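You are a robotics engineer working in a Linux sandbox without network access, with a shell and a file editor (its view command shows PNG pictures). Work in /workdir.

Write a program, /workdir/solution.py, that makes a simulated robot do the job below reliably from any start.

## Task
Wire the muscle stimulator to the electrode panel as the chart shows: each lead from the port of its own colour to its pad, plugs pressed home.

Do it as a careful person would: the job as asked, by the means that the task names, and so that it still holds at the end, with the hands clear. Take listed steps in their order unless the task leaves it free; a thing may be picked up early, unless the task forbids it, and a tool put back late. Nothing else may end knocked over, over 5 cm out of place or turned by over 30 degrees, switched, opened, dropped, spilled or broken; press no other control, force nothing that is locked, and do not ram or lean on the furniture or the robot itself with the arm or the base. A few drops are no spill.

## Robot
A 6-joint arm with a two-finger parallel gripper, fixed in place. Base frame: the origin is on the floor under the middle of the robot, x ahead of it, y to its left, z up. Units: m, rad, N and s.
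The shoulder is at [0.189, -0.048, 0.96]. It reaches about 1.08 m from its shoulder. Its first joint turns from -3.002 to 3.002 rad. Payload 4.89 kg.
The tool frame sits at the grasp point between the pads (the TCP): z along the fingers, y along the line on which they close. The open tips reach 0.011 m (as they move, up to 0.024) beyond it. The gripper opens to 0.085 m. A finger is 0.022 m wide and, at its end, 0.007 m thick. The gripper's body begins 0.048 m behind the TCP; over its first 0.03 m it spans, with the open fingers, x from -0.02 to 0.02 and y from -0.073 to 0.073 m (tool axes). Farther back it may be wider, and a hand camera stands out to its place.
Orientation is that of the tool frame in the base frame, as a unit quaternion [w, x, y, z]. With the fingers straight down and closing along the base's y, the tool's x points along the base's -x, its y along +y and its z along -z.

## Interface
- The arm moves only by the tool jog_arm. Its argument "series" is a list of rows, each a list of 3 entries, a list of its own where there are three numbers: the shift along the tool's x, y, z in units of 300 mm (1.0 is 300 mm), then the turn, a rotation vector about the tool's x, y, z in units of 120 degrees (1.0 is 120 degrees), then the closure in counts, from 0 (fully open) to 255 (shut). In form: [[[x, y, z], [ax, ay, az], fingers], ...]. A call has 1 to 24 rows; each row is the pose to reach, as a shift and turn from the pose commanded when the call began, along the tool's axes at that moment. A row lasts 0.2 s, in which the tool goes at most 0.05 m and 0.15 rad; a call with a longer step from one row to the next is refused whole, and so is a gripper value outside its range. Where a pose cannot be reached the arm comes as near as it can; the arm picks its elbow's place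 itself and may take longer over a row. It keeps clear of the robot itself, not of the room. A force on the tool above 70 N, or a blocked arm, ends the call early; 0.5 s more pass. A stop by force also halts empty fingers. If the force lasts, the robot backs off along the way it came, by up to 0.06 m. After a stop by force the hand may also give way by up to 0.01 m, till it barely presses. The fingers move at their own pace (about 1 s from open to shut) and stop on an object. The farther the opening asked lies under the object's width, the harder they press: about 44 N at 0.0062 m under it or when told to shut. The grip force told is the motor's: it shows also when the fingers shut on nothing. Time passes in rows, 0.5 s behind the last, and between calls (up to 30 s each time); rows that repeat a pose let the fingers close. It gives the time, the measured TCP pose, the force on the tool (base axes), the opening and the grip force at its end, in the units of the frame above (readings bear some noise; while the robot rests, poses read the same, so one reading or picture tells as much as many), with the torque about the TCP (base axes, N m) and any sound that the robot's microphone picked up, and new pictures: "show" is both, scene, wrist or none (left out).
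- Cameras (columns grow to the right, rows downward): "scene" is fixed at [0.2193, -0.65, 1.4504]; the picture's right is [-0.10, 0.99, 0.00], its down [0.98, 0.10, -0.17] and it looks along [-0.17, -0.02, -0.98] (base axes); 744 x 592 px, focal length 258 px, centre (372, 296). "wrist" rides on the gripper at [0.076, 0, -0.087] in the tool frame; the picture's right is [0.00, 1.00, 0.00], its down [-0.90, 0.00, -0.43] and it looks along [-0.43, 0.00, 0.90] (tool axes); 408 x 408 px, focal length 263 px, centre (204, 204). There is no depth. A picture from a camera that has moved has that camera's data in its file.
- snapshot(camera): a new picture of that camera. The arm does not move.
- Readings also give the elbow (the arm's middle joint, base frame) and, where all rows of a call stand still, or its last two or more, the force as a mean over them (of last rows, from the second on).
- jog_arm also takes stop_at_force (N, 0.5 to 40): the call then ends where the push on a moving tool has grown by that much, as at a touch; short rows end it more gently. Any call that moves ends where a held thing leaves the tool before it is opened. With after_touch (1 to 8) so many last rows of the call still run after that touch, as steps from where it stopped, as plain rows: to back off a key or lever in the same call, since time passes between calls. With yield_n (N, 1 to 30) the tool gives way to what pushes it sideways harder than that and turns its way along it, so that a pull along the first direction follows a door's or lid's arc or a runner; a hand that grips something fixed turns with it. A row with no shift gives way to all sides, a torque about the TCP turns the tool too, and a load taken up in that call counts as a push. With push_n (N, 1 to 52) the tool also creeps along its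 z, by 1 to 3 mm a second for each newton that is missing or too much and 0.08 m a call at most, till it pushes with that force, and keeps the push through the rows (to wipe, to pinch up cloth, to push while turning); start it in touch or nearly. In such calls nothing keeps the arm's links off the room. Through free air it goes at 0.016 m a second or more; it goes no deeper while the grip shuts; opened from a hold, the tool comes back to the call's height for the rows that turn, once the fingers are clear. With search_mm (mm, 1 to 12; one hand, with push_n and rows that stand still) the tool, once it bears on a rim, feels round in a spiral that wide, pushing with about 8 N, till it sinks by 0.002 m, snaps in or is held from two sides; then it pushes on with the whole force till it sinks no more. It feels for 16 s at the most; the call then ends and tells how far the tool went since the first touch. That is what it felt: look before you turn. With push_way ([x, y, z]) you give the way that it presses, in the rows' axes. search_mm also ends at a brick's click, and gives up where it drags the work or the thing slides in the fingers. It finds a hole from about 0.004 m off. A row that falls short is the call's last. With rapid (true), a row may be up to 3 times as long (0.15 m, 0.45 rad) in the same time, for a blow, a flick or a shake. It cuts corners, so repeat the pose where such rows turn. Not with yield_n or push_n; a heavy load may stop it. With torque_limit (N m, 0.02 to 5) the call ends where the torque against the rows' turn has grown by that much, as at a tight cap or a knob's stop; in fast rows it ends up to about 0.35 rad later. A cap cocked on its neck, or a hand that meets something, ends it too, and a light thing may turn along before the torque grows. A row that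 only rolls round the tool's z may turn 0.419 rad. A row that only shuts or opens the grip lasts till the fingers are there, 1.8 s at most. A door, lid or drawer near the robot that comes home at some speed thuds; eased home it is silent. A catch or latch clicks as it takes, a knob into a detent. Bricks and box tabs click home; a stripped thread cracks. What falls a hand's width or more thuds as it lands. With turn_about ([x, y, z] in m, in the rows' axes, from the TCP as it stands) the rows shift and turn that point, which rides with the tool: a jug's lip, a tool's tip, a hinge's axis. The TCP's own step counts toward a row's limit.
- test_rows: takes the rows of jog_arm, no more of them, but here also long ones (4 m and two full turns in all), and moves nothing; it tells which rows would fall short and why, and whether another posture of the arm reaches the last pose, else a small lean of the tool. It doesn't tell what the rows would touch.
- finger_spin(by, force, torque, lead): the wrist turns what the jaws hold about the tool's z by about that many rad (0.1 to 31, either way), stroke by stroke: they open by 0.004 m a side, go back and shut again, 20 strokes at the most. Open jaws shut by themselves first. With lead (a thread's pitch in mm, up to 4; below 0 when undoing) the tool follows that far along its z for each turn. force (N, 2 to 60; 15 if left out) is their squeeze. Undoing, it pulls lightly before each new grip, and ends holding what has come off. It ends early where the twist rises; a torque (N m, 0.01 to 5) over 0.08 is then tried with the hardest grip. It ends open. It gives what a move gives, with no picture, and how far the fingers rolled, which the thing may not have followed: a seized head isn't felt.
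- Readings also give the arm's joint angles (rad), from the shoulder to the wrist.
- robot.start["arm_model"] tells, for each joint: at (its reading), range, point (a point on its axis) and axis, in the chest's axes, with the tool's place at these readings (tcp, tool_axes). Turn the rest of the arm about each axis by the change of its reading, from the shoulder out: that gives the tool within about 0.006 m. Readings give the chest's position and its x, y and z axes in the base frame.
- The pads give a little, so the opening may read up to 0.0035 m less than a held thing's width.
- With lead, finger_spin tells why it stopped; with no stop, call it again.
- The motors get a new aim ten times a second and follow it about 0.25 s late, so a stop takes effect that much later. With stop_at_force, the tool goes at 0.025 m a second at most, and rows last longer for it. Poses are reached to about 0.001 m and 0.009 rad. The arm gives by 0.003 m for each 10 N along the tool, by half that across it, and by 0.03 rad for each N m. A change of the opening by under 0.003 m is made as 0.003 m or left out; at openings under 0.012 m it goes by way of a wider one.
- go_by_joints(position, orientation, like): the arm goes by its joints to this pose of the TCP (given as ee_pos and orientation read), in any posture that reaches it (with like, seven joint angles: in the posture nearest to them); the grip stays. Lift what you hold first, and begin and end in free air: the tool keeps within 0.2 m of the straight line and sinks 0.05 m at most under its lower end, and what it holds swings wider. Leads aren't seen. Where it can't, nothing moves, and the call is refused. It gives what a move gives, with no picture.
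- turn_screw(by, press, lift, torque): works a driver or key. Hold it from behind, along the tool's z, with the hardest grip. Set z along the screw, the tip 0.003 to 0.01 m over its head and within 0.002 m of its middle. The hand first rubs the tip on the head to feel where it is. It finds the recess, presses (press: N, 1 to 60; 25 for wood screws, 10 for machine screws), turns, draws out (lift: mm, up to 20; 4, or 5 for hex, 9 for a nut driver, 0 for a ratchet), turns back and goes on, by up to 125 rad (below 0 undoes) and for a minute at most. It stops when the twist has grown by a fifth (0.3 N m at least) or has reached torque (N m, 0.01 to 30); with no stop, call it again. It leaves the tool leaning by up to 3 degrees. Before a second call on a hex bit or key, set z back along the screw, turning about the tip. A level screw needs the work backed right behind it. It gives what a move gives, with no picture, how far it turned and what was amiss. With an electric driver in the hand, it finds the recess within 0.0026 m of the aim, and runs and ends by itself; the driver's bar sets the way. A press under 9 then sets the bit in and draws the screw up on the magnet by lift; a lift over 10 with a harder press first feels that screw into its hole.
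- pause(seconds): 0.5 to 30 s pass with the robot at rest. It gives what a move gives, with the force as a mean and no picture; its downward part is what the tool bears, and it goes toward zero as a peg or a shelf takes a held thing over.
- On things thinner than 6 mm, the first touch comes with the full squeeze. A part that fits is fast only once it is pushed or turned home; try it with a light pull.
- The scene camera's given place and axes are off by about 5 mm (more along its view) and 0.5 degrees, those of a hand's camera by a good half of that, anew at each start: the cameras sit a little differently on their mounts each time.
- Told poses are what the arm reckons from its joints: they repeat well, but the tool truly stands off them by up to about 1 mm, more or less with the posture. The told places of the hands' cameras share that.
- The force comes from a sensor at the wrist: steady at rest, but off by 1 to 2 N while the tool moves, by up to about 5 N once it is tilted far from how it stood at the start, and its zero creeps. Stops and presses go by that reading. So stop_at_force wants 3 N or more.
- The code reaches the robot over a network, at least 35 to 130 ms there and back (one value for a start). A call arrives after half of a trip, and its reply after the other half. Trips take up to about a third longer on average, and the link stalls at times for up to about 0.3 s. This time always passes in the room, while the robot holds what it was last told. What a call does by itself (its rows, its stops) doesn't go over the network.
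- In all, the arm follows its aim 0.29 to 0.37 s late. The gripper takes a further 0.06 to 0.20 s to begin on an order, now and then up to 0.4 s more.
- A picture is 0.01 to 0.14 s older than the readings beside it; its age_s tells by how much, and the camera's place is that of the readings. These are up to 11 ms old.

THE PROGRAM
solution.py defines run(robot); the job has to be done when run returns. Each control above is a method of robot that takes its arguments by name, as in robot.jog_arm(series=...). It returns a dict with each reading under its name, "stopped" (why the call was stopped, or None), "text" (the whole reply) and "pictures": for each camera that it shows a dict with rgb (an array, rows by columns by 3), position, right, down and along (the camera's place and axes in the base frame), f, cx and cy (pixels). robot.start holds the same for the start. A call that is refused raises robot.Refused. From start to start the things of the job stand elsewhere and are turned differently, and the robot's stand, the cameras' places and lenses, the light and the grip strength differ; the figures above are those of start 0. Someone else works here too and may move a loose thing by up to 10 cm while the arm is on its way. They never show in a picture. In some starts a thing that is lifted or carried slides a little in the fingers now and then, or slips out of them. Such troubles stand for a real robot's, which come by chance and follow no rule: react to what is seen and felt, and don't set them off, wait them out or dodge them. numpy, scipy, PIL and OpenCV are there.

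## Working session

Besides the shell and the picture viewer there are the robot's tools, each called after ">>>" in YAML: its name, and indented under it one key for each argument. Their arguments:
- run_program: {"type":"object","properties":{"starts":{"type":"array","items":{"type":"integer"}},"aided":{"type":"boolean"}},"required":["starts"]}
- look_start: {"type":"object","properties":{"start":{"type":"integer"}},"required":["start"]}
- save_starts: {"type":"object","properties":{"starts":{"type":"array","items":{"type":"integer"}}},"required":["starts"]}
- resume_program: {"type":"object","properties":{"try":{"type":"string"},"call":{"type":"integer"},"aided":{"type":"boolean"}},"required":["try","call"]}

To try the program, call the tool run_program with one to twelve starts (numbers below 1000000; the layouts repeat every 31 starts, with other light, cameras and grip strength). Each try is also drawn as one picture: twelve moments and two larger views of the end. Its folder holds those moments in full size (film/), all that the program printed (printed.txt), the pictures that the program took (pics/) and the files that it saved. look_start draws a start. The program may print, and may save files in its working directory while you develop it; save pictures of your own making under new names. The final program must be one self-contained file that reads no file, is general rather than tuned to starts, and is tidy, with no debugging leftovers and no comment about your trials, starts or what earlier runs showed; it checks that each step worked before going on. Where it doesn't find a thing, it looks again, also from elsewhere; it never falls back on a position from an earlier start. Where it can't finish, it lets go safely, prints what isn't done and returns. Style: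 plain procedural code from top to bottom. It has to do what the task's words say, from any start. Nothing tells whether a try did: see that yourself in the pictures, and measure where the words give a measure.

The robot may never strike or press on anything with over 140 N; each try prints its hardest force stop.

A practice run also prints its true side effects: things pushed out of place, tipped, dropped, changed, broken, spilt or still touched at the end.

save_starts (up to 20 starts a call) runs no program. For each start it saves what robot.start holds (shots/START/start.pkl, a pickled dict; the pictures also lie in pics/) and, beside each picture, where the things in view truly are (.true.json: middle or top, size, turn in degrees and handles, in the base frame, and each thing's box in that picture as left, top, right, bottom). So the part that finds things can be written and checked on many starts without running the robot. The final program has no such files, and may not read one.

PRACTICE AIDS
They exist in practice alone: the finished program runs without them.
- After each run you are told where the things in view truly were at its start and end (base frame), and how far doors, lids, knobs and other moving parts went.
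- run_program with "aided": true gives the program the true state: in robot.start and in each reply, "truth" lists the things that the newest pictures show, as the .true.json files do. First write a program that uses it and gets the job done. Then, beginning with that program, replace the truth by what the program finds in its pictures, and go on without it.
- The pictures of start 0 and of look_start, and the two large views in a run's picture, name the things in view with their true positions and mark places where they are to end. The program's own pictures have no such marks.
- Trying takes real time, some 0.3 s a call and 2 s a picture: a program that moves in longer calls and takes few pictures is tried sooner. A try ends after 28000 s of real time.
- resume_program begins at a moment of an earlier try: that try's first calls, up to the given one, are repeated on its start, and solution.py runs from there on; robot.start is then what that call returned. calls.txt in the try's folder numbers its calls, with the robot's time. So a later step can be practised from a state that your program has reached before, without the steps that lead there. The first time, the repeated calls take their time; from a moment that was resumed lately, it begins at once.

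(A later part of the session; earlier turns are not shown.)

```bash
cd /workdir && cat parts/a_head.py parts/b_boxes.py
```

```text
"""Wire the muscle stimulator to the electrode panel as the chart shows.

The hand camera finds the two boxes, calibrates itself on their sockets and reads the chart.  Each plug is
taken off the table with the hand leaning back, so that a quarter turn stands it upright over its socket.
A hand pose is [x, y, z, heading, pitch]: the heading points to the camera's side of the hand, the fingers
lean towards it by the pitch, and they always close along a level line.
"""
import itertools
from collections import Counter
from types import SimpleNamespace

import cv2
import numpy as np
from scipy import ndimage, optimize, sparse, spatial
from scipy.sparse.csgraph import dijkstra
from scipy.spatial.transform import Rotation

UP = np.array([0.0, 0.0, 1.0])

# The arm and its hand
ARM_BASE = np.array([0.06, 0.0, 0.96])
UPPER_ARM, FOREARM, ARM_OFFSET, WRIST_LINK, HAND_LENGTH = 0.425, 0.392, 0.134, 0.1, 0.242
CAMERA_AT = np.array([0.076, 0.0, -0.087])
CAMERA_TILT = 0.445
PAD_TIP, PAD_HALF_WIDTH = 0.024, 0.011
OPEN, SHUT = 0, 255
LIGHT_TOUCH = 6

# The boxes, in their own axes (to the right, to the back)
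STIMULATOR = SimpleNamespace(
    name="stimulator", half=(0.12, 0.045), height=0.045, blank=(0.022, -0.028),
    holes=np.array([[0.044 * k, -0.007] for k in range(-2, 3)]))
PANEL = SimpleNamespace(
    name="panel", half=(0.125, 0.0625), height=0.032, blank=(0.005, -0.037),
    holes=np.array([[-0.077, 0.031], [0.087, 0.031], [0.005, 0.0], [-0.077, -0.031], [0.087, -0.031]]))
PAD_NAMES = "ABCDE"

# A plug, from its body's middle
BODY_HALF, PLUG_HALF, PIN_LENGTH, COLLAR_LENGTH = 0.014, 0.007, 0.010, 0.010
LEAD_LENGTH, LEAD_RADIUS, PIN_WIDTH = 0.42, 0.002, 0.003
SUNK, HOME_WITHIN = 0.002, 0.0013

# Fruitless tries in a row after which a lead is put off, after which it is given up, and tries in all
PUT_OFF, MOST_TRIES, MOST_ROUNDS = 6, 12, 45

# What the program knows at present
S = SimpleNamespace()


class GiveUp(Exception):
    """The job cannot be carried on."""


# ---------------------------------------------------------------- geometry

def unit(v):
    return np.asarray(v, float) / np.linalg.norm(v)


def level(angle):
    return np.array([np.cos(angle), np.sin(angle), 0.0])


def bearing(v):
    return np.arctan2(v[1], v[0])


def wrap(angle):
    return (angle + np.pi) % (2 * np.pi) - np.pi


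def circle(radius):
    return radius * np.array([level(angle) for angle in np.linspace(0, 2 * np.pi, 20, endpoint=False)])


def axes(pose):
    """The tool's axes as columns."""
    h, c, s = level(pose[3]), np.cos(pose[4]), np.sin(pose[4])
    return np.column_stack([c * h + s * UP, [h[1], -h[0], 0.0], s * h - c * UP])


def shifted(pose, by):
    return np.r_[pose[:3] + by, pose[3:]]


def arm_posture(pose):
    """Joint angles and the places of the wrist's joints, or None out of reach."""
    R = axes(pose)
    z = R[:, 2]
    wrist = pose[:3] - HAND_LENGTH * z
    reach = np.hypot(*(wrist - ARM_BASE)[:2])
    if reach < 2 * ARM_OFFSET:
        return None
    pan = bearing(wrist - ARM_BASE) - np.arcsin(ARM_OFFSET / reach)
    out, side = level(pan), level(pan + np.pi / 2)
    link = unit(np.cross(z, side))
    knuckle = wrist - WRIST_LINK * link
    r, h = (knuckle - ARM_BASE) @ out, knuckle[2] - ARM_BASE[2]
    cosine = (r * r + h * h - UPPER_ARM ** 2 - FOREARM ** 2) / (2 * UPPER_ARM * FOREARM)
    if abs(cosine) > 0.98:
        return None
    elbow = np.arccos(cosine)
    shoulder = np.arctan2(r, h) - np.arctan2(FOREARM * np.sin(elbow), UPPER_ARM + FOREARM * cosine)
    joints = np.array([pan, shoulder, elbow, shoulder + elbow + np.arctan2(link[2], link @ out),
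                       np.arccos(z @ side), np.arctan2(R[:, 0] @ np.cross(link, z), -R[:, 0] @ link)])
    if (joints < S.joint_range[:, 0] + 0.02).any() or (joints > S.joint_range[:, 1] - 0.02).any():
        return None
    elbow_at = ARM_BASE + UPPER_ARM * (np.sin(shoulder) * out + np.cos(shoulder) * UP)
    return SimpleNamespace(joints=joints, wrist=wrist, knuckle=knuckle, side=side, elbow=elbow_at)


def unwound(pose):
    """The pose with its heading counted from straight away from the robot, which the wrist cannot pass."""
    wrist = pose[:3] - HAND_LENGTH * axes(pose)[:, 2] - ARM_BASE
    pan = bearing(wrist) - np.arcsin(min(1.0, ARM_OFFSET / np.hypot(wrist[0], wrist[1])))
    return np.r_[pose[:3], pan + (pose[3] - pan) % (2 * np.pi), pose[4]]


def line(start, end, step=0.04, turn=0.12):
    """Poses from the start to the end, a row apart."""
    start, end = unwound(start), unwound(end)
    count = max(np.linalg.norm(end[:3] - start[:3]) / step, np.linalg.norm(end[3:] - start[3:]) / turn, 1)
    return list(np.linspace(start, end, int(np.ceil(count)) + 1)[1:])


# ---------------------------------------------------------------- moving

def tool():
    """The measured place and axes of the tool."""
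    w, x, y, z = S.reading["orientation"]
    return np.array(S.reading["ee_pos"], float), Rotation.from_quat([x, y, z, w]).as_matrix()


def here():
    place, R = tool()
    heading = bearing(R[:, 1]) + np.pi / 2
    return np.r_[place, heading, np.arctan2(R[:, 2] @ level(heading), -R[2, 2])]


def jog(rows, **options):
    S.reading = S.robot.jog_arm(series=rows, **options)
    return S.reading


def follow(poses, **options):
    """Run through the poses; False if the arm was stopped on the way."""
    for first in range(0, len(poses), 20):
        place, R = tool()
        rows = [[list(R.T @ (pose[:3] - place) / 0.3),
                 list(Rotation.from_matrix(R.T @ axes(pose)).as_rotvec() / np.radians(120)), S.grip]
                for pose in poses[first:first + 20]]
        if jog(rows, **options)["stopped"] or "out of reach" in S.reading["text"]:
            return False
    return True


def route(start, *stops, step=0.04):
    poses = []
    for stop in stops:
        poses += line(poses[-1] if poses else start, stop, step)
    return poses


def move(*stops, step=0.04, **options):
    poses = route(here(), *stops, step=step)
    return follow(poses + poses[-1:], **options)


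def set_grip(count):
    S.grip = count
    jog([[[0, 0, 0], [0, 0, 0], count]])


def press(force, rows=4):
    """Push straight down with a force; True if a plug is heard to snap."""
    reply = jog([[[0, 0, 0], [0, 0, 0], S.grip]] * rows, push_n=force, push_way=list(tool()[1].T @ -UP))
    return any(row.startswith("heard") and ("snap" in row or "click" in row) for row in reply["text"].splitlines())


def grip_for(gap):
    return int(round(np.interp(gap, [0.0, 0.0163, 0.0284, 0.085], [255, 205, 170, 0])))


# ---------------------------------------------------------------- pictures

def snapshot():
    picture = S.robot.snapshot(camera="wrist")["pictures"]["wrist"]
    return SimpleNamespace(
        rgb=np.asarray(picture["rgb"], np.float32), f=picture["f"], centre=np.array([picture["cx"], picture["cy"]]),
        told_place=np.array(picture["position"], float), gap=S.reading["finger_gap"], tool=tool(),
        told_axes=np.column_stack([picture[k] for k in ("right", "down", "along")]))


def camera(view, mount=None):
    """The camera's place and axes, corrected for how it sits on its mount."""
    mount = S.mount if mount is None else mount
    return view.told_place + view.told_axes @ mount[:3], view.told_axes @ Rotation.from_rotvec(mount[3:]).as_matrix()


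def project(view, points, mount=None):
    """Column and row of each point."""
    place, R = camera(view, mount)
    local = (points - place) @ R
    return view.centre - 0.5 + view.f * local[..., :2] / np.maximum(local[..., 2:], 1e-3)


def on_plane(view, pixels, height):
    """Where the pixels' rays meet a level plane."""
    place, R = camera(view)
    pixels = (np.asarray(pixels, float) + 0.5 - view.centre) / view.f
    rays = np.concatenate([pixels, np.ones_like(pixels[..., :1])], -1) @ R.T
    return place + rays * (height - place[2]) / np.minimum(rays[..., 2:], -0.05)


def sample(view, image, points):
    """The image's values at a grid of points, and where these are in the picture and not behind the fingers."""
    pixels = project(view, points).astype(np.float32)
    values = cv2.remap(image, pixels, None, cv2.INTER_LINEAR, borderMode=cv2.BORDER_REPLICATE)
    return values, cv2.remap(unhidden(view), pixels, None, cv2.INTER_NEAREST) > 0


def plane_grid(origin, yaw, half_x, half_y, cell):
    """A level grid of points: columns along the yaw, rows to its left."""
    nx, ny = int(round(half_x / cell)), int(round(half_y / cell))
    x, y = np.meshgrid(np.arange(-nx, nx + 1) * cell, np.arange(-ny, ny + 1) * cell)
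    return origin + x[..., None] * level(yaw) + y[..., None] * level(yaw + np.pi / 2)


def hand_blocks(gap):
    """The corners of the convex pieces that make up the fingers and the palm, in the tool's frame."""
    g = gap / 2
    tip = PAD_TIP - 0.013 * (gap / 0.085) ** 3
    elbow = 0.064 + 0.012 * gap / 0.085
    outlines = [(PAD_HALF_WIDTH, [(g, tip), (g + 0.007, tip), (g + 0.007, tip - 0.038), (g, tip - 0.038)]),
                (PAD_HALF_WIDTH, [(g + 0.007, tip - 0.006), (g + 0.0135, tip - 0.007), (g + 0.0135, tip - 0.04),
                                  (g + 0.007, tip - 0.04)]),
                (0.0135, [(g + 0.007, tip - 0.037), (g + 0.027, tip - 0.046), (elbow, -0.066), (0.04, -0.08),
                          (0.02, -0.06)]),
                (0.0195, [(g, tip - 0.04), (g + 0.012, tip - 0.04), (0.02, -0.083), (0.007, -0.083)]),
                (0.018, [(0.0, -0.048), (0.022, -0.048), (0.04, -0.08), (0.0, -0.08)])]
    return [np.array([(x, side * y, z) for x in (-half, half) for y, z in outline])
            for half, outline in outlines for side in (-1, 1)]


def unhidden(view):
    """1 where the picture does not show the robot's own hand."""
    if not hasattr(view, "free"):
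        view.free = np.ones(view.rgb.shape[:2], np.uint8)
        place, R = view.tool
        for block in hand_blocks(view.gap):
            outline = cv2.convexHull(np.round(project(view, place + block @ R.T)).astype(np.int32))
            cv2.fillConvexPoly(view.free, outline, 0)
    return view.free


def viewpoint(target, distance, heading, slant=0.0):
    """The pose whose camera sees the target above the fingers, from a slant on the heading's side."""
    pose = np.array([0.0, 0.0, 0.0, heading, CAMERA_TILT - 0.22 - slant])
    eye = target + distance * (np.cos(slant) * UP + np.sin(slant) * level(heading))
    return shifted(pose, eye - axes(pose) @ CAMERA_AT)


# ---------------------------------------------------------------- the two boxes

def box_points(box, local):
    """Points on a box's top, from its own axes."""
    local = np.asarray(local, float)
    return box.top + local[..., :1] * level(box.yaw) + local[..., 1:2] * level(box.yaw + np.pi / 2)


def face_pattern(kind, cell):
    """How white and how colourful a box's top looks, with a rim of table around it."""
    x, y, _ = np.moveaxis(plane_grid(np.zeros(3), 0.0, kind.half[0] + 0.004, kind.half[1] + 0.004, cell / 3), -1, 0)

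    def patch(at_x, at_y, half_x, half_y):
        return (abs(x - at_x) < half_x) & (abs(y - at_y) < half_y)

    face = np.full(x.shape + (2,), (0.4, 0.0), np.float32)
    face[patch(0, 0, *kind.half)] = (1.0, 0.0) if kind is STIMULATOR else (0.2, 0.25)
    if kind is STIMULATOR:
        face[patch(0.07, 0.029, 0.036, 0.01)] = (0.5, 0.1)
        face[patch(-0.048, 0.031, 0.06, 0.004)] = (0.6, 0.0)
    for hole_x, hole_y in kind.holes:
        if kind is STIMULATOR:
            face[np.hypot(x - hole_x, y - hole_y) < 0.015] = (0.2, 0.45)
            face[patch(hole_x, hole_y - 0.025, 0.004, 0.006)] = (0.6, 0.0)
        else:
            face[patch(hole_x - 0.005, hole_y, 0.031, 0.024)] = (1.0, 0.0)
            face[patch(hole_x - 0.025, hole_y, 0.006, 0.007)] = (0.5, 0.0)
        face[np.hypot(x - hole_x, y - hole_y) < 0.003] = (0.1, 0.0)
    rows, columns = (2 * (n // 6) + 1 for n in x.shape)
    return cv2.resize(face, (columns, rows), interpolation=cv2.INTER_AREA)


def match_box(view, kind, around, span, yaws, cell=0.004):
    """The best match of a box's top on the level of the given point, within the span of it."""
    low, high = view.rgb.min(2), view.rgb.max(2)
    look = cv2.GaussianBlur(np.dstack([low, high - low]), (0, 0), 0.7)
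    pattern = face_pattern(kind, cell)
    rows, columns = pattern.shape[:2]
    best = SimpleNamespace(kind=kind, score=-1.0, top=around, yaw=yaws[0])
    for yaw in yaws:
        grid = plane_grid(around, yaw, span + columns // 2 * cell, span + rows // 2 * cell, cell)
        values, seen = sample(view, look, grid)
        if not seen.any():
            continue
        values[~seen] = values[seen].mean(0)
        scores = cv2.matchTemplate(values, pattern, cv2.TM_CCOEFF_NORMED)
        share = cv2.blur(seen.astype(np.float32), (columns, rows))[rows // 2:, columns // 2:]
        scores[share[:scores.shape[0], :scores.shape[1]] < 0.5] = -1
        _, score, _, (column, row) = cv2.minMaxLoc(scores)
        if score > best.score:
            best = SimpleNamespace(kind=kind, score=score, top=grid[row + rows // 2, column + columns // 2], yaw=yaw)
    return best


def find_holes(view, box):
    """The pixels of the open sockets that lie where the box is believed to have them, by their numbers."""
    found = {}
    for number, hole in enumerate(box_points(box, box.kind.holes)):
        grid = plane_grid(hole, box.yaw, 0.013, 0.013, 0.0005)
        values, seen = sample(view, view.rgb, grid)
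        if not seen[10:-10, 10:-10].all():
            continue
        middle = np.median(values[seen], axis=0)
        shade = values @ middle / (middle @ middle)
        spot = cv2.GaussianBlur(shade, (0, 0), 3)[14:-14, 14:-14]
        row, column = np.add(np.unravel_index(spot.argmin(), spot.shape), 14)
        distance = np.linalg.norm(grid - grid[row, column], axis=-1)
        ring = shade[(distance > 0.0058) & (distance < 0.0075)]
        bright, dark = np.median(ring), spot.min()
        if dark > 0.8 * bright or np.percentile(ring, 5) < bright - 0.4 * (bright - dark):
            continue
        weight = np.clip(bright - 0.25 * (bright - dark) - shade, 0, None) * (distance < 0.0055)
        found[number] = project(view, (grid * weight[..., None]).sum((0, 1)) / weight.sum())
    return found


def locate_box(view, guess, span, turn):
    """The box near a guess, placed by its sockets; None where the picture does not show it."""
    box = match_box(view, guess.kind, guess.top, span, guess.yaw + np.arange(-turn, turn + 0.01, 0.06))
    box = match_box(view, box.kind, box.top, 0.008, box.yaw + np.arange(-0.06, 0.07, 0.015), 0.002)
    if box.score < 0.45:
        return None
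    box.holes = find_holes(view, box)
    if box.holes:
        seen = on_plane(view, list(box.holes.values()), box.top[2]) @ [1, 1j, 0]
        drawn = box.kind.holes[list(box.holes)] @ [1, 1j]
        if len(box.holes) > 1:
            box.yaw = np.angle(((seen - seen.mean()) * np.conj(drawn - drawn.mean())).sum())
        middle = seen.mean() - drawn.mean() * np.exp(1j * box.yaw)
        box.top = np.array([middle.real, middle.imag, box.top[2]])
    return box


def search_boxes():
    """Sweep the camera round the robot, and yield both boxes whenever it has seen one of them better."""
    start = bearing(here()[:3] - ARM_BASE)
    stations = [(0.58, start + swing) for swing in (0.0, -0.6, 0.6, -1.2, 1.2, -1.8, 1.8, -2.4, 2.4)]
    stations += [(0.68, start + swing) for swing in (0.3, -0.3, 0.9, -0.9, 1.5, -1.5)]
    found = {}
    while stations:
        reach, way = stations.pop(0)
        pose = np.r_[ARM_BASE + reach * level(way) + 0.2 * UP, way + np.pi, 0.0]
        if arm_posture(pose) is None:
            continue
        now = here()
        pans = np.linspace(bearing(now[:3] - ARM_BASE), way, 5)[1:]
        if not move(np.r_[now[:2], max(now[2], pose[2] - 0.05), now[3:]],
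                    *[np.r_[ARM_BASE + reach * level(pan) + 0.2 * UP, pan + np.pi, 0.0] for pan in pans]):
            continue
        view, better = snapshot(), False
        for kind in (STIMULATOR, PANEL):
            ahead = pose[:3] + 0.15 * level(way)
            yaws = np.arange(0, 2 * np.pi, 0.13)
            box = max((match_box(view, kind, np.r_[ahead[:2], height + kind.height], 0.45, yaws, 0.006)
                       for height in (0.68, 0.74, 0.8)), key=lambda b: b.score)
            box = max((match_box(view, kind, on_plane(view, project(view, box.top), box.top[2] + rise), 0.012,
                                 box.yaw + flip + np.arange(-0.1, 0.11, 0.025), 0.002)
                       for rise in np.arange(-0.03, 0.031, 0.01) for flip in (0, np.pi)), key=lambda b: b.score)
            log("scan", kind.name, round(box.score, 2), box.top.round(3), round(box.yaw, 2))
            if box.score > (found[kind.name].score - 0.03 if kind.name in found else 0.58):
                if not found:
                    stations[:0] = [(0.64, bearing(box.top - ARM_BASE) + swing) for swing in (0.0, 0.35, -0.35)]
                found[kind.name], better = box, True
        if better and len(found) == 2 and np.linalg.norm(found["stimulator"].top - found["panel"].top) < 0.5:
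            yield [found["stimulator"], found["panel"]]


def fit_mount(sightings, felt=None):
    """The camera's mount, the table's height and the boxes' places that best explain the sockets seen."""
    def unpack(x):
        return [SimpleNamespace(kind=box.kind, top=np.r_[x[7 + 3 * k:9 + 3 * k], x[6] + box.kind.height],
                                yaw=x[9 + 3 * k]) for k, box in enumerate(S.boxes)]

    def misses(x):
        boxes = unpack(x)
        pixels = [project(view, box_points(boxes[k], boxes[k].kind.holes[list(holes)]), x[:6])
                  - np.array(list(holes.values())) for k, view, holes in sightings]
        known = np.r_[x[:3] / 0.003, x[3:6] / 0.005, 0.0 if felt is None else (x[6] - felt) / 0.0001]
        return np.r_[np.concatenate(pixels).ravel(), 0.5 * known]

    first = np.r_[S.mount, felt or S.table, np.ravel([[*box.top[:2], box.yaw] for box in S.boxes])]
    fit = optimize.least_squares(misses, first, x_scale=0.001, loss="soft_l1", f_scale=0.7)
    return fit.x[:6], fit.x[6], unpack(fit.x), np.sqrt(np.mean(fit.fun[:-7] ** 2))


def set_bench():
    """The middle of the two boxes on the table, and the way from there towards the robot's side."""
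    first, second = S.boxes
    S.middle = np.r_[(first.top + second.top)[:2] / 2, S.table]
    along = np.angle(np.exp(2j * np.array([first.yaw, second.yaw, bearing(second.top - first.top)])).sum()) / 2
    S.front = min((along + np.pi / 2, along - np.pi / 2), key=lambda way: level(way) @ (S.middle - ARM_BASE))


def bench(right, ahead, up=0.0):
    """A point to the right of and in front of the boxes' middle."""
    return S.middle + right * level(S.front + np.pi / 2) + ahead * level(S.front) + up * UP


def socket(k, number):
    return box_points(S.boxes[k], S.boxes[k].kind.holes[number])


def sockets_of(colour):
    """A lead's port and pad, each as (box, number)."""
    return [(0, colour), (1, S.pads[colour])]


def free_sockets(colour):
    return [where for where in sockets_of(colour) if where not in S.filled]


def anchors(colour):
    """The places at which a lead is plugged in."""
    return [socket(*where) for where in sockets_of(colour) if where in S.filled]


def feel_table(box):
    """The table's height, by a touch on a box's top with the hand leaning as it does to plug in."""
    pose = corner_pose(box_points(box, box.kind.blank), S.front, -np.pi / 4)
    if not travel(shifted(pose, 0.05 * UP)):
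        return np.nan
    move(shifted(pose, 0.01 * UP), stop_at_force=5)
    move(shifted(pose, -0.006 * UP), stop_at_force=5)
    press(LIGHT_TOUCH)
    felt = S.table + here()[2] - pose[2]
    log("felt", round(felt, 4), S.reading["force"])
    rise_clear()
    return felt


def calibrate():
    """Look at the sockets from several sides and touch the boxes, to learn the camera's mount and the heights."""
    for _ in range(3):
        sightings = []
        for k, (turn, slant) in itertools.product((0, 1), ((0.0, 0.0), (-0.8, 0.45), (0.8, 0.45))):
            view = look(S.boxes[k].top, 0.28, S.front + turn, slant)
            guesses = [SimpleNamespace(kind=S.boxes[k].kind, top=S.boxes[k].top, yaw=S.boxes[k].yaw + flip)
                       for flip in (0, np.pi) if view]
            box = max(filter(None, (locate_box(view, guess, 0.12, 0.5) for guess in guesses)),
                      key=lambda box: box.score, default=None)
            if box and len(box.holes) >= 4:
                S.boxes[k] = box
                sightings.append((k, view, box.holes))
        if {k for k, _, _ in sightings} != {0, 1}:
            return False
        mount, table, boxes, miss = fit_mount(sightings)
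        log("mount", mount, table, miss)
        if len(sightings) < 4 or miss > 0.4:
            continue
        S.mount, S.table, S.boxes = mount, table, boxes
        set_bench()
        set_grip(SHUT)
        felt = np.array([feel_table(box) for box in S.boxes[::-1]])[::-1]
        set_grip(OPEN)
        if np.ptp(felt) < 0.0025 and abs(felt.mean() - S.table) < 0.008:
            S.mount, S.table, S.boxes, miss = fit_mount(sightings, felt.mean())
            log("mount", S.mount, S.table, miss)
            for box, table in zip(S.boxes, felt):
                box.top[2] = table + box.kind.height
            set_bench()
            discs = np.array([socket(0, number) + circle(0.009) for number in range(5)])
            shades = np.concatenate([sample(view, tint(view), discs)[0] for k, view, _ in sightings if k == 0], 1)
            S.palette = np.median(shades, axis=1) @ [1, 1j]
            return True
    return False


def find_bench():
    for S.boxes in search_boxes():
        S.table = max(box.top[2] - box.kind.height for box in S.boxes)
        set_bench()
        if calibrate():
            return
    raise GiveUp("the stimulator and the panel were not found")


# ---------------------------------------------------------------- colours and the chart

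def tint(view):
    """Each pixel's place on the colour wheel, with the light's cast taken out and bleached colours restored."""
    if not hasattr(view, "tint"):
        rgb = cv2.GaussianBlur(view.rgb, (0, 0), 0.6)
        bleached = np.clip((rgb.max(2, keepdims=True) - 240) / 12, 0, 1)
        for limit in (0.3, 0.12):
            high, low = rgb.max(2), rgb.min(2)
            grey = rgb[(high - low < limit * high) & (high > 45) & (low < 240)]
            if len(grey) > 500:
                rgb = rgb / np.median(grey / grey.mean(1, keepdims=True), axis=0)
        wheel = np.array([[1, 0], [-0.5, 0.866], [-0.5, -0.866]], np.float32)
        view.tint = rgb @ wheel / (rgb.max(2, keepdims=True) + 10)
        strength = np.linalg.norm(view.tint, axis=-1, keepdims=True)
        view.tint *= 1 + bleached * np.interp(strength, [0.14, 0.24, 0.4, 0.65], [0, 1.2, 0.6, 0]).astype(np.float32)
    return view.tint


def colour_shares(shades):
    """How fully each pixel has each port's colour, from 0 to 1."""
    ratio = (shades @ [1, 1j])[..., None] / S.palette
    off = abs(np.angle(ratio))
    return (np.minimum(abs(ratio), 1) * (off <= np.minimum(off.min(-1, keepdims=True), 0.35))).astype(np.float32)


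def chart_dots(view):
    """The pixels of the five coloured dots in the chart's drawing of the panel, or None."""
    shades = tint(view) @ [1, 1j]
    shares = colour_shares(tint(view))
    teal = (abs(shades) > 0.2) & (abs(wrap(np.angle(shades) - np.radians(190))) < 0.35)
    for outline in cv2.findContours(teal.astype(np.uint8), cv2.RETR_EXTERNAL, cv2.CHAIN_APPROX_SIMPLE)[0]:
        drawing = cv2.fillConvexPoly(np.zeros(teal.shape, np.uint8), cv2.convexHull(outline), 1)
        if drawing.sum() < 1500:
            continue
        dots = [ndimage.binary_opening((shares[..., colour] > 0.6) & (drawing > 0), iterations=2)
                for colour in range(5)]
        if all(0.008 < dot.sum() / drawing.sum() < 0.06 and ndimage.label(dot)[1] == 1 for dot in dots):
            return np.array([ndimage.center_of_mass(dot)[::-1] for dot in dots])
    return None


def read_chart():
    """The pad of each colour."""
    for right, distance in ((0.05, 0.42), (0.2, 0.42), (-0.12, 0.42), (0.05, 0.55), (0.35, 0.5), (-0.3, 0.5)):
        view = look(bench(right, -0.16, 0.13), distance, S.front, 0.9)
        dots = chart_dots(view) if view else None
        if dots is None:
            continue
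        rays = np.c_[(dots - view.centre) / view.f, np.ones(5)] @ camera(view)[1].T
        drawn = np.c_[rays @ level(S.front + np.pi / 2), rays[:, 2]] / (rays @ -level(S.front))[:, None]
        drawn, holes = [(points - points.mean(0)) / points.std(0) for points in (drawn, PANEL.holes)]
        misses = spatial.distance.cdist(drawn, holes)
        colours, pads = optimize.linear_sum_assignment(misses)
        if misses[colours, pads].max() < 0.75:
            return pads.tolist()
    raise GiveUp("the chart could not be read")
```

```bash
cd /workdir && cat parts/c_plugs.py parts/d_room.py parts/z_run.py
```

```text
# ---------------------------------------------------------------- plugs and leads in the pictures

def plug_axes(plug):
    """Columns: towards the pin, across, and the third way."""
    return Rotation.from_euler("ZYX", [plug.yaw, -plug.rise, plug.roll]).as_matrix()


def table_map(views, centre, half_x, half_y):
    """The loose colours on the table from above in millimetre cells, each from the nearest camera that sees it."""
    grid = plane_grid(np.r_[centre[:2], S.table + PLUG_HALF], S.front + np.pi / 2, half_x, half_y, 0.001)
    shares, nearest = np.zeros(grid.shape[:2] + (5,), np.float32), np.full(grid.shape[:2], np.inf)
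    bare = np.zeros(grid.shape[:2], bool)
    for view in views:
        shades, seen = sample(view, tint(view), grid)
        distance = np.where(seen, np.linalg.norm(grid - camera(view)[0], axis=-1), np.inf)
        nearer = distance < nearest
        shares[nearer], bare[nearer] = colour_shares(shades[nearer]), np.linalg.norm(shades[nearer], axis=-1) < 0.2
        nearest = np.minimum(nearest, distance)
        for colour in range(5):
            fixed = np.zeros(view.rgb.shape[:2], np.uint8)
            rims = [socket(0, colour) + circle(0.017)]
            rims += [socket(*where) + np.vstack([circle(0.011), circle(0.011) + 0.04 * UP])
                     for where in sockets_of(colour) if where in S.filled]
            for rim in rims:
                cv2.fillConvexPoly(fixed, cv2.convexHull(np.round(project(view, rim)).astype(np.int32)), 1)
            shares[nearer & (sample(view, fixed, grid)[0] > 0), colour] = 0
    return SimpleNamespace(grid=grid, shares=shares, bare=bare, views=views)


def cell_of(chart, points):
    """Row and column of points on a table map."""
    offset = (np.asarray(points) - chart.grid[0, 0]) / 0.001
    return np.stack([offset @ unit(chart.grid[1, 0] - chart.grid[0, 0]),
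                     offset @ unit(chart.grid[0, 1] - chart.grid[0, 0])])


def spot_plugs(chart, colour):
    """Plug-shaped patches of a colour with a lead at one end, the likeliest first."""
    share = chart.shares[..., colour]
    blob = cv2.GaussianBlur(share, (0, 0), 4.5)
    peaks = (blob == cv2.dilate(blob, np.ones((25, 25)))) & (blob > 0.5) & (blob > cv2.blur(share, (45, 45)) + 0.25)
    share = cv2.GaussianBlur(share, (0, 0), 0.8)
    yaws = np.arange(0, 2 * np.pi, 0.1)
    starts = np.array(list(itertools.product(np.arange(-8, 9, 2.0), (-1.5, 0.0, 1.5)))) @ [1, 1j]

    def under(peak, alongs, acrosses):
        offsets = np.add.outer(np.asarray(alongs), 1j * np.asarray(acrosses))
        spots = (starts[:, None, None] + offsets) * np.exp(1j * yaws)[:, None, None, None]
        return ndimage.map_coordinates(share, [peak[0] + spots.imag, peak[1] + spots.real], order=1)

    plugs = []
    for peak in np.argwhere(peaks):
        body = under(peak, range(-12, 13, 3), (-4.5, 0, 4.5)).mean((2, 3))
        sides = under(peak, range(-12, 13, 4), (-13, 13)).mean((2, 3))
        ahead = under(peak, (20, 23, 26), (-4, 0, 4)).mean((2, 3))
        shoulders = under(peak, (-21, -25), (-9, 9)).mean((2, 3))
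        tail = under(peak, range(-34, -17, 4), (-3, -1.5, 0, 1.5, 3)).max(3).mean(2)
        scores = body - sides - 0.7 * ahead - 0.7 * shoulders + 0.4 * tail
        turn, start = np.unravel_index(scores.argmax(), scores.shape)
        yaw = yaws[turn] + bearing(chart.grid[0, 1] - chart.grid[0, 0])
        centre = chart.grid[tuple(peak)] + 0.001 * (starts[start].real * level(yaw)
                                                    + starts[start].imag * level(yaw + np.pi / 2))
        if scores.max() > 0.7 and (centre - S.middle) @ level(S.front) > -0.11:
            plugs.append(SimpleNamespace(colour=colour, centre=centre, yaw=yaw, rise=0.0, roll=0.0,
                                         score=scores.max()))
    plugs.sort(key=lambda plug: -plug.score)
    return [plug for k, plug in enumerate(plugs)
            if all(np.linalg.norm(plug.centre - other.centre) > 0.02 for other in plugs[:k])]


def outline_patch(view, colour, centre, R, margin, held=False):
    """The pixels about a plug that can tell where its outline is, with their share of its colour.

    Unless the plug is held, the fingers and the ring of its own colour round its port are left out.
    """
    ends = project(view, centre + np.outer([BODY_HALF + 0.002, -BODY_HALF - 0.003], R[:, 0]))
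    scale = view.f / np.linalg.norm(centre - camera(view)[0])
    near = np.zeros(view.rgb.shape[:2], np.uint8)
    cv2.line(near, *[tuple(int(c) for c in end.round()) for end in ends], 1, int(2 * scale * (PLUG_HALF + margin)))
    rows, columns = np.nonzero(near if held else near * unhidden(view))
    shares = colour_shares(tint(view)[rows, columns])
    own = shares[:, colour]
    port = socket(0, colour)
    off_ring = np.linalg.norm(on_plane(view, np.c_[columns, rows], port[2]) - port, axis=1) > 0.017
    usable = ((shares.max(1) < 0.4) | (own > 0)) & (off_ring | held)
    full = max(0.5, np.percentile(own, 85)) if len(own) else 1.0
    return view, np.c_[columns, rows][usable].astype(float), np.minimum(own[usable] / full, 1)


def outline_misses(patch, centre, R, swell):
    """How far the outline of a plug in this pose is from the colours of a patch, pixel by pixel."""
    view, pixels, share = patch
    corners = np.array(list(itertools.product((-1, 1), repeat=3))) * (np.array([BODY_HALF, PLUG_HALF, PLUG_HALF]) - 0.001)
    scale = view.f / ((centre - camera(view)[0]) @ camera(view)[1][:, 2])
    drawn = project(view, centre + corners @ R.T)
    hull = drawn[cv2.convexHull(drawn.astype(np.float32), returnPoints=False)[:, 0]]
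    edges = np.roll(hull, -1, axis=0) - hull
    normals = np.c_[edges[:, 1], -edges[:, 0]] / np.linalg.norm(edges, axis=1, keepdims=True).clip(1e-6)
    body = (pixels @ normals.T - (hull * normals).sum(1)).max(1) - 0.001 * scale
    root, end = project(view, centre - np.outer([BODY_HALF, BODY_HALF + 0.025], R[:, 0]))
    part = np.clip((pixels - root) @ (end - root) / ((end - root) @ (end - root) + 1e-6), 0, 1)
    radius = np.interp(part, [0.0, 0.3, 0.5], [0.0036, 0.003, LEAD_RADIUS])
    collar = np.linalg.norm(pixels - root - part[:, None] * (end - root), axis=1) - radius * scale
    return 0.5 - 0.5 * np.tanh((np.minimum(body, collar) - swell) / 1.3) - share


def fit_plug(plug, views):
    """The pose of a loose plug that fits its outlines in the views; its misfit is near 0 if all agree.

    A slight rise is only believed if one of the views is from the side.
    """
    def build(x):
        height = floor + PLUG_HALF + BODY_HALF * abs(np.sin(x[4])) + x[2]
        return SimpleNamespace(colour=plug.colour, centre=np.r_[x[:2], height], yaw=x[3], rise=x[4], roll=x[5])

    def misses(x):
        posed = build(x)
        lying = [x[2] / 0.004, x[4] / 0.15, x[5] / 0.2, (x[6] - 0.5) / 0.5]
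        return np.concatenate([outline_misses(patch, posed.centre, plug_axes(posed), x[6]) for patch in patches]
                              + [0.4 * np.array(lying)])

    floor = ground(plug.centre)
    x = np.r_[plug.centre[:2], max(plug.centre[2] - floor - PLUG_HALF, 0.001), plug.yaw, plug.rise, plug.roll, 0.5]
    for margin in (0.009, 0.005):
        patches = [outline_patch(view, plug.colour, build(x).centre, plug_axes(build(x)), margin) for view in views]
        patches = [patch for patch in patches if len(patch[2]) > 60]
        fit = optimize.least_squares(misses, x, x_scale=[0.001] * 3 + [0.1] * 3 + [0.5], loss="soft_l1", f_scale=0.3,
                                     bounds=([-np.inf, -np.inf, 0] + [-np.inf] * 3 + [-1], [np.inf] * 6 + [2]), max_nfev=25)
        x = fit.x
    fitted = build(x)
    if all(abs(unit(fitted.centre - camera(view)[0]) @ level(fitted.yaw + np.pi / 2)) < 0.7 for view in views):
        fitted.rise *= fitted.rise ** 2 / (fitted.rise ** 2 + 0.17 ** 2)
    fitted.views = views
    fitted.misfit = np.sqrt(np.mean(fit.fun[:-4] ** 2)) if patches else 1.0
    return fitted


def measure_plug(plug, views):
    """A spotted plug's pose in space: first its height along the nearest camera's ray, then the full fit."""
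    def coloured(view, centre, yaw, length=0.012, width=0.004):
        shades, seen = sample(view, tint(view), plane_grid(centre, yaw, length, width, 0.004))
        return colour_shares(shades)[..., plug.colour].mean() * (seen.mean() > 0.75)

    views = sorted((view for view in views if coloured(view, plug.centre, plug.yaw, 0.024, 0.016)),
                   key=lambda view: np.linalg.norm(camera(view)[0] - plug.centre))[:3]
    if not views:
        return None
    places = [on_plane(views[0], project(views[0], plug.centre), S.table + PLUG_HALF + lift)
              for lift in np.arange(0, 0.07, 0.004)]
    plug.centre = max(places, key=lambda place: sum(coloured(view, place, plug.yaw) for view in views) - 2 * place[2])
    score, plug = plug.score, fit_plug(plug, views)
    plug.doubt = plug.misfit - 0.2 * score + 0.1 * ((plug.centre - S.middle) @ level(S.front) < 0)
    inside, around = (coloured(views[0], plug.centre, plug.yaw, *size) for size in ((0.008, 0.004), (0.024, 0.016)))
    plausible = inside > 0.55 and 0 < around < 0.6 * inside and box_distance(plug.centre) > 0.002
    return plug if plausible and plug.misfit < 0.23 else None


def slide_along(patch, centre, R, outside):
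    """How far along its axis a plug stands from where it is believed to be, and the misfit there.

    The plug's colour outside its outline counts by the given weight, since a thing behind it may have the same.
    """
    slides = np.arange(-0.012, 0.0121, 0.0005)
    misses = np.array([outline_misses(patch, centre + slide * R[:, 0], R, 0.3) for slide in slides])
    misfits = np.sqrt(np.mean(np.maximum(misses, -outside * misses) ** 2, axis=1))
    return slides[misfits.argmin()], misfits.min()


def follow_lead(chart, plug):
    """Points along the lead that leaves a plug, while it lies on the table, each with the bearing back to the plug."""
    share = cv2.GaussianBlur(chart.shares[..., plug.colour], (0, 0), 1.2)
    point, way, spots = plug.centre - (BODY_HALF + COLLAR_LENGTH) * level(plug.yaw), plug.yaw, []
    for _ in range(26):
        ways = way + np.linspace(-0.5, 0.5, 21)
        steps = point - np.multiply.outer([0.006, 0.012, 0.018, 0.024], [level(way) for way in ways])
        found = [0.5, 0.5, 0.2, 0.2] @ ndimage.map_coordinates(share, cell_of(chart, steps), order=1)
        way, point = ways[found.argmax()], steps[1, found.argmax()]
        if found.max() < 0.15 or spots and any(np.linalg.norm(point - end) < 0.18 for end in anchors(plug.colour)):
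            break
        view = min(chart.views, key=lambda view: np.linalg.norm(camera(view)[0] - point))
        pixel = project(view, np.r_[point[:2], chart.grid[0, 0, 2]])
        spots.append((on_plane(view, pixel, S.table + LEAD_RADIUS), way))
    return spots


def far_end(view, colour, origin):
    """Points near the farthest place from the origin at which a lead is seen on the table, each with its bearing."""
    chart = table_map([view], bench(0.0, 0.16), 0.52, 0.27)
    thin = (chart.shares[..., colour] > 0.35) & (cv2.blur(chart.bare.astype(np.float32), (51, 51)) > 0.55)
    pieces = ndimage.label(cv2.dilate(thin.astype(np.uint8), np.ones((21, 21))))[0]
    points = chart.grid[thin & (pieces == np.bincount(pieces[thin], minlength=1).argmax())]
    tip = max(points, key=lambda point: np.linalg.norm(point - origin), default=origin)
    bands = [points[abs(np.linalg.norm(points - tip, axis=1) - back) < 0.005] for back in np.arange(0.005, 0.09, 0.012)]
    middles = [band.mean(0) for band in bands if len(band)]
    return [(point, bearing(outer - inner)) for outer, point, inner in zip(middles, middles[1:], middles[2:])]


def covered_length(chart, ends):
    """For how many millimetres the lead between two plugs is hidden under other loose leads."""
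    colour = ends[0].colour
    loose = [other for other in range(5) if other != colour and len(free_sockets(other)) == 2]
    own, foreign = chart.shares[..., colour], chart.shares[..., loose].sum(-1)
    cost = np.where(foreign > 0.4, 1.0, np.where(own > 0.35, 0.0, 0.3)) + 1e-4
    cost[(chart.shares.sum(-1) > 0.4) & (foreign + own < 0.4)] = 0.01
    usable = cv2.dilate((chart.shares.sum(-1) > 0.3).astype(np.uint8), np.ones((5, 5))) > 0
    index = np.cumsum(usable).reshape(usable.shape) - 1
    links = [(index[a][both], index[b][both], (cost[a][both] + cost[b][both]) / 2)
             for a, b in ((np.s_[1:], np.s_[:-1]), (np.s_[:, 1:], np.s_[:, :-1])) for both in [usable[a] & usable[b]]]
    first, second, weights = (np.concatenate(column) for column in zip(*links))
    graph = sparse.csr_matrix((weights, (first, second)), shape=(usable.sum(),) * 2)
    cells = cell_of(chart, [plug.centre + 0.01 * level(plug.yaw) for plug in ends]).round().astype(int)
    source, target = index[tuple(np.clip(cells, 0, np.array(usable.shape)[:, None] - 1))]
    return min(dijkstra(graph, directed=False, indices=source)[target], 20.0)


# ---------------------------------------------------------------- keeping clear

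def between(start, end, count):
    return np.linspace(np.asarray(start, float), np.asarray(end, float), count)


def hand_balls(gap):
    """Balls (x, y, z, radius) in the tool's frame that cover the hand; the fingers' have no radius."""
    key = round(gap, 3)
    if key not in S.hands:
        points = []
        for block in hand_blocks(key):
            for face in np.split(block, 2):
                points += [between(a, b, int(np.linalg.norm(a - b) / 0.006) + 2)[1:]
                           for a, b in zip(face, np.roll(face, 1, axis=0))]
            points.append(sum(np.split(block, 2)) / 2)
        points = np.vstack(points)
        S.hands[key] = np.vstack([np.c_[points, np.zeros(len(points))],
                                  between([0, 0, -0.115, 0.04], [0, 0, -0.27, 0.044], 7),
                                  between([0.045, 0, -0.117, 0.008], [0.081, 0, -0.098, 0.019], 3),
                                  between([-0.042, 0, -0.096, 0.02], [-0.042, 0, -0.11, 0.02], 2)])
    return S.hands[key]


def body_balls(pose, gap):
    """Balls that cover the hand, the wrist and the forearm; None out of reach."""
    arm = arm_posture(pose)
    if arm is None:
        return None
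    hand = hand_balls(gap)
    links = np.vstack([between(arm.wrist, arm.knuckle, 4), between(arm.knuckle, arm.knuckle - 0.15 * arm.side, 5),
                       between(arm.knuckle - 0.127 * arm.side, arm.elbow, 10)])
    return np.vstack([np.c_[pose[:3] + hand[:, :3] @ axes(pose).T, hand[:, 3]], np.c_[links, np.full(len(links), 0.05)]])


def block_distance(points, centre, R, half):
    outside = abs((points - centre) @ R) - half
    return np.linalg.norm(np.maximum(outside, 0), axis=-1) + np.minimum(outside.max(-1), 0)


def box_distance(points):
    return np.min([block_distance(points, box.top - box.kind.height * UP, Rotation.from_rotvec(box.yaw * UP).as_matrix(),
                                  [*box.kind.half, box.kind.height]) for box in S.boxes], axis=0)


def ground(point):
    """The height of what a thing at this point would lie on."""
    tops = [box.top[2] for box in S.boxes if point[2] > box.top[2] - 0.01
            and (abs([(point - box.top) @ level(box.yaw + turn) for turn in (0, np.pi / 2)] / np.array(box.kind.half)) < 1).all()]
    return max(tops, default=S.table)


def hard_room(balls, plugs=()):
    """The least distance from the balls to the boxes, the charts behind them, and plugs; the table counts too."""
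    points, radii = balls[:, :3], balls[:, 3]
    height = points[:, 2] - S.table
    corners = np.vstack([box_points(box, np.multiply(box.kind.half, [[1, 1], [-1, 1], [1, -1], [-1, -1]]))
                         for box in S.boxes])
    charts = points @ level(S.front) - (corners @ level(S.front)).min() + 0.45 * height + 0.025
    distances = [box_distance(points), np.maximum(charts, height - 0.33), np.where(radii > 0, height - 0.005, height + 0.01)]
    distances += [block_distance(points, socket(*where) + 0.02 * UP, np.eye(3), [0.008, 0.008, 0.02]) for where in S.filled]
    for plug in plugs:
        R = plug_axes(plug)
        distances += [block_distance(points, plug.centre, R, [BODY_HALF, PLUG_HALF, PLUG_HALF]),
                      block_distance(points, plug.centre - 0.004 * R[:, 0], R, [BODY_HALF + 0.014, 0.003, 0.003])]
    return (np.min(distances, axis=0) - radii).min()


def arches():
    """Points about where the leads that are plugged in stand in the air."""
    points = []
    for colour in range(len(S.pads)):
        ends = [socket(*where) + 0.038 * UP for where in sockets_of(colour) if where in S.filled]
        if len(ends) == 2:
            height = np.sqrt(max(0.2 * LEAD_LENGTH ** 2 - np.sum((ends[1] - ends[0]) ** 2) / 4, 0.002))
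            turn = np.linspace(0, np.pi, 30)[:, None]
            points.append(ends[0] + (ends[1] - ends[0]) * (1 - np.cos(turn)) / 2 + height * np.sin(turn) * UP)
        elif ends:
            points.append(between(ends[0], ends[0] + 0.08 * UP, 6))
    return np.vstack(points) if points else np.zeros((0, 3))


def brushing(balls):
    """How much the balls crowd the standing leads."""
    points = arches()
    room = (spatial.distance.cdist(points, balls[:, :3]) - balls[:, 3]).min(1)
    return np.square(np.clip(1 - room / 0.035, 0, 2)).sum()


def hazard(poses, gap, hold=None):
    """The price of a way: for brushing leads, straining the held one, and nearing hard things."""
    prices = []
    for pose in poses:
        balls = body_balls(pose, gap)
        if balls is None:
            return np.inf
        strain = 0.0
        if hold:
            pin, body, collar = (pose[:3] + axes(pose) @ held_point(hold, along) for along in (0.022, 0.006, -0.024))
            balls = np.vstack([balls, np.r_[pin, 0.002], np.r_[body, 0.009]])
            for anchor in hold.anchors:
                strain = np.linalg.norm(collar - anchor - 0.038 * UP) - (LEAD_LENGTH - 0.07)
        prices.append(brushing(balls) + 20000 * max(0.0, 0.003 - hard_room(balls)) + 300 * max(0.0, strain))
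    return max(prices) + 0.1 * sum(prices) + 0.01 * len(poses)


def best_way(start, end, gap, hold=None):
    """The stops of the least hazardous of a few ways, with its price; at need, one that draws the arm in."""
    best = np.inf, [end]
    for rise, out in ((0, 0), (0.04, 0), (0.02, 0.06), (0.1, 0), (0.06, 0.12), (0.2, 0), (0.16, 0.12)):
        height = max(min(start[2], end[2]) + rise, min(max(start[2], end[2]), S.table + 0.14 + rise))
        stops = [shifted(pose, max(0.0, height - pose[2]) * UP + out * level(S.front)) for pose in (start, end)]
        stops = stops + [end] if rise else [end]
        price = hazard(route(start, *stops), gap, hold)
        best = min(best, (price, stops), key=lambda way: way[0])
        if best[0] < 1.0:
            break
    if best[0] > 200:
        stops = [shifted(pose, 0.1 * UP - 0.15 * level(bearing(pose[:3] - ARM_BASE))) for pose in (start, end)] + [end]
        best = min(best, (hazard(route(start, *stops), gap, hold), stops), key=lambda way: way[0])
    return best


def travel(end):
    """Go to a pose with the hand empty; False if there is no way or the arm was stopped."""
    price, stops = best_way(here(), end, S.reading["finger_gap"])
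    if price > 1: log("travel", round(price, 1), len(stops))
    return price < 200 and move(*stops)


def look(target, distance, heading, slant=0.0):
    """A picture of the target from about there, or None."""
    for more, turn in itertools.product((0.0, 0.15, 0.3, 0.45), (0.0, 0.3, -0.3)):
        pose = viewpoint(target, distance, heading + turn, slant + more)
        if hazard([pose], S.reading["finger_gap"]) < 3 and travel(pose):
            return snapshot()
    return None


def run(robot):
    S.robot, S.reading, S.grip, S.mount = robot, robot.start, OPEN, np.zeros(6)
    S.joint_range = np.delete(np.array(robot.start["arm_model"]["range"], float), 2, axis=0)
    S.hands, S.filled, S.pads, S.habit, S.known_table = {}, {}, [], [0.0, 0.0], None
    S.tries, S.fumbles, S.shifts, S.missed = [0] * 5, [0] * 5, Counter(), []
    try:
        find_bench()
        S.pads = read_chart()
        print("chart:", ", ".join(f"port {port + 1} to pad {PAD_NAMES[pad]}" for port, pad in enumerate(S.pads)))
        wire()
    except (GiveUp, robot.Refused) as reason:
        print("stopped:", reason)
        let_go()
    if not S.pads:
        print("not done: no lead is wired")
    for colour, pad in enumerate(S.pads):
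        lead = f"the lead from port {colour + 1} to pad {PAD_NAMES[pad]}"
        if free_sockets(colour):
            print(f"not done: {lead} is not plugged in")
        elif max(S.filled[where].out for where in sockets_of(colour)) > HOME_WITHIN:
            print(f"not done: a plug of {lead} does not go fully home")
    log("FILLED", len(S.filled))
```

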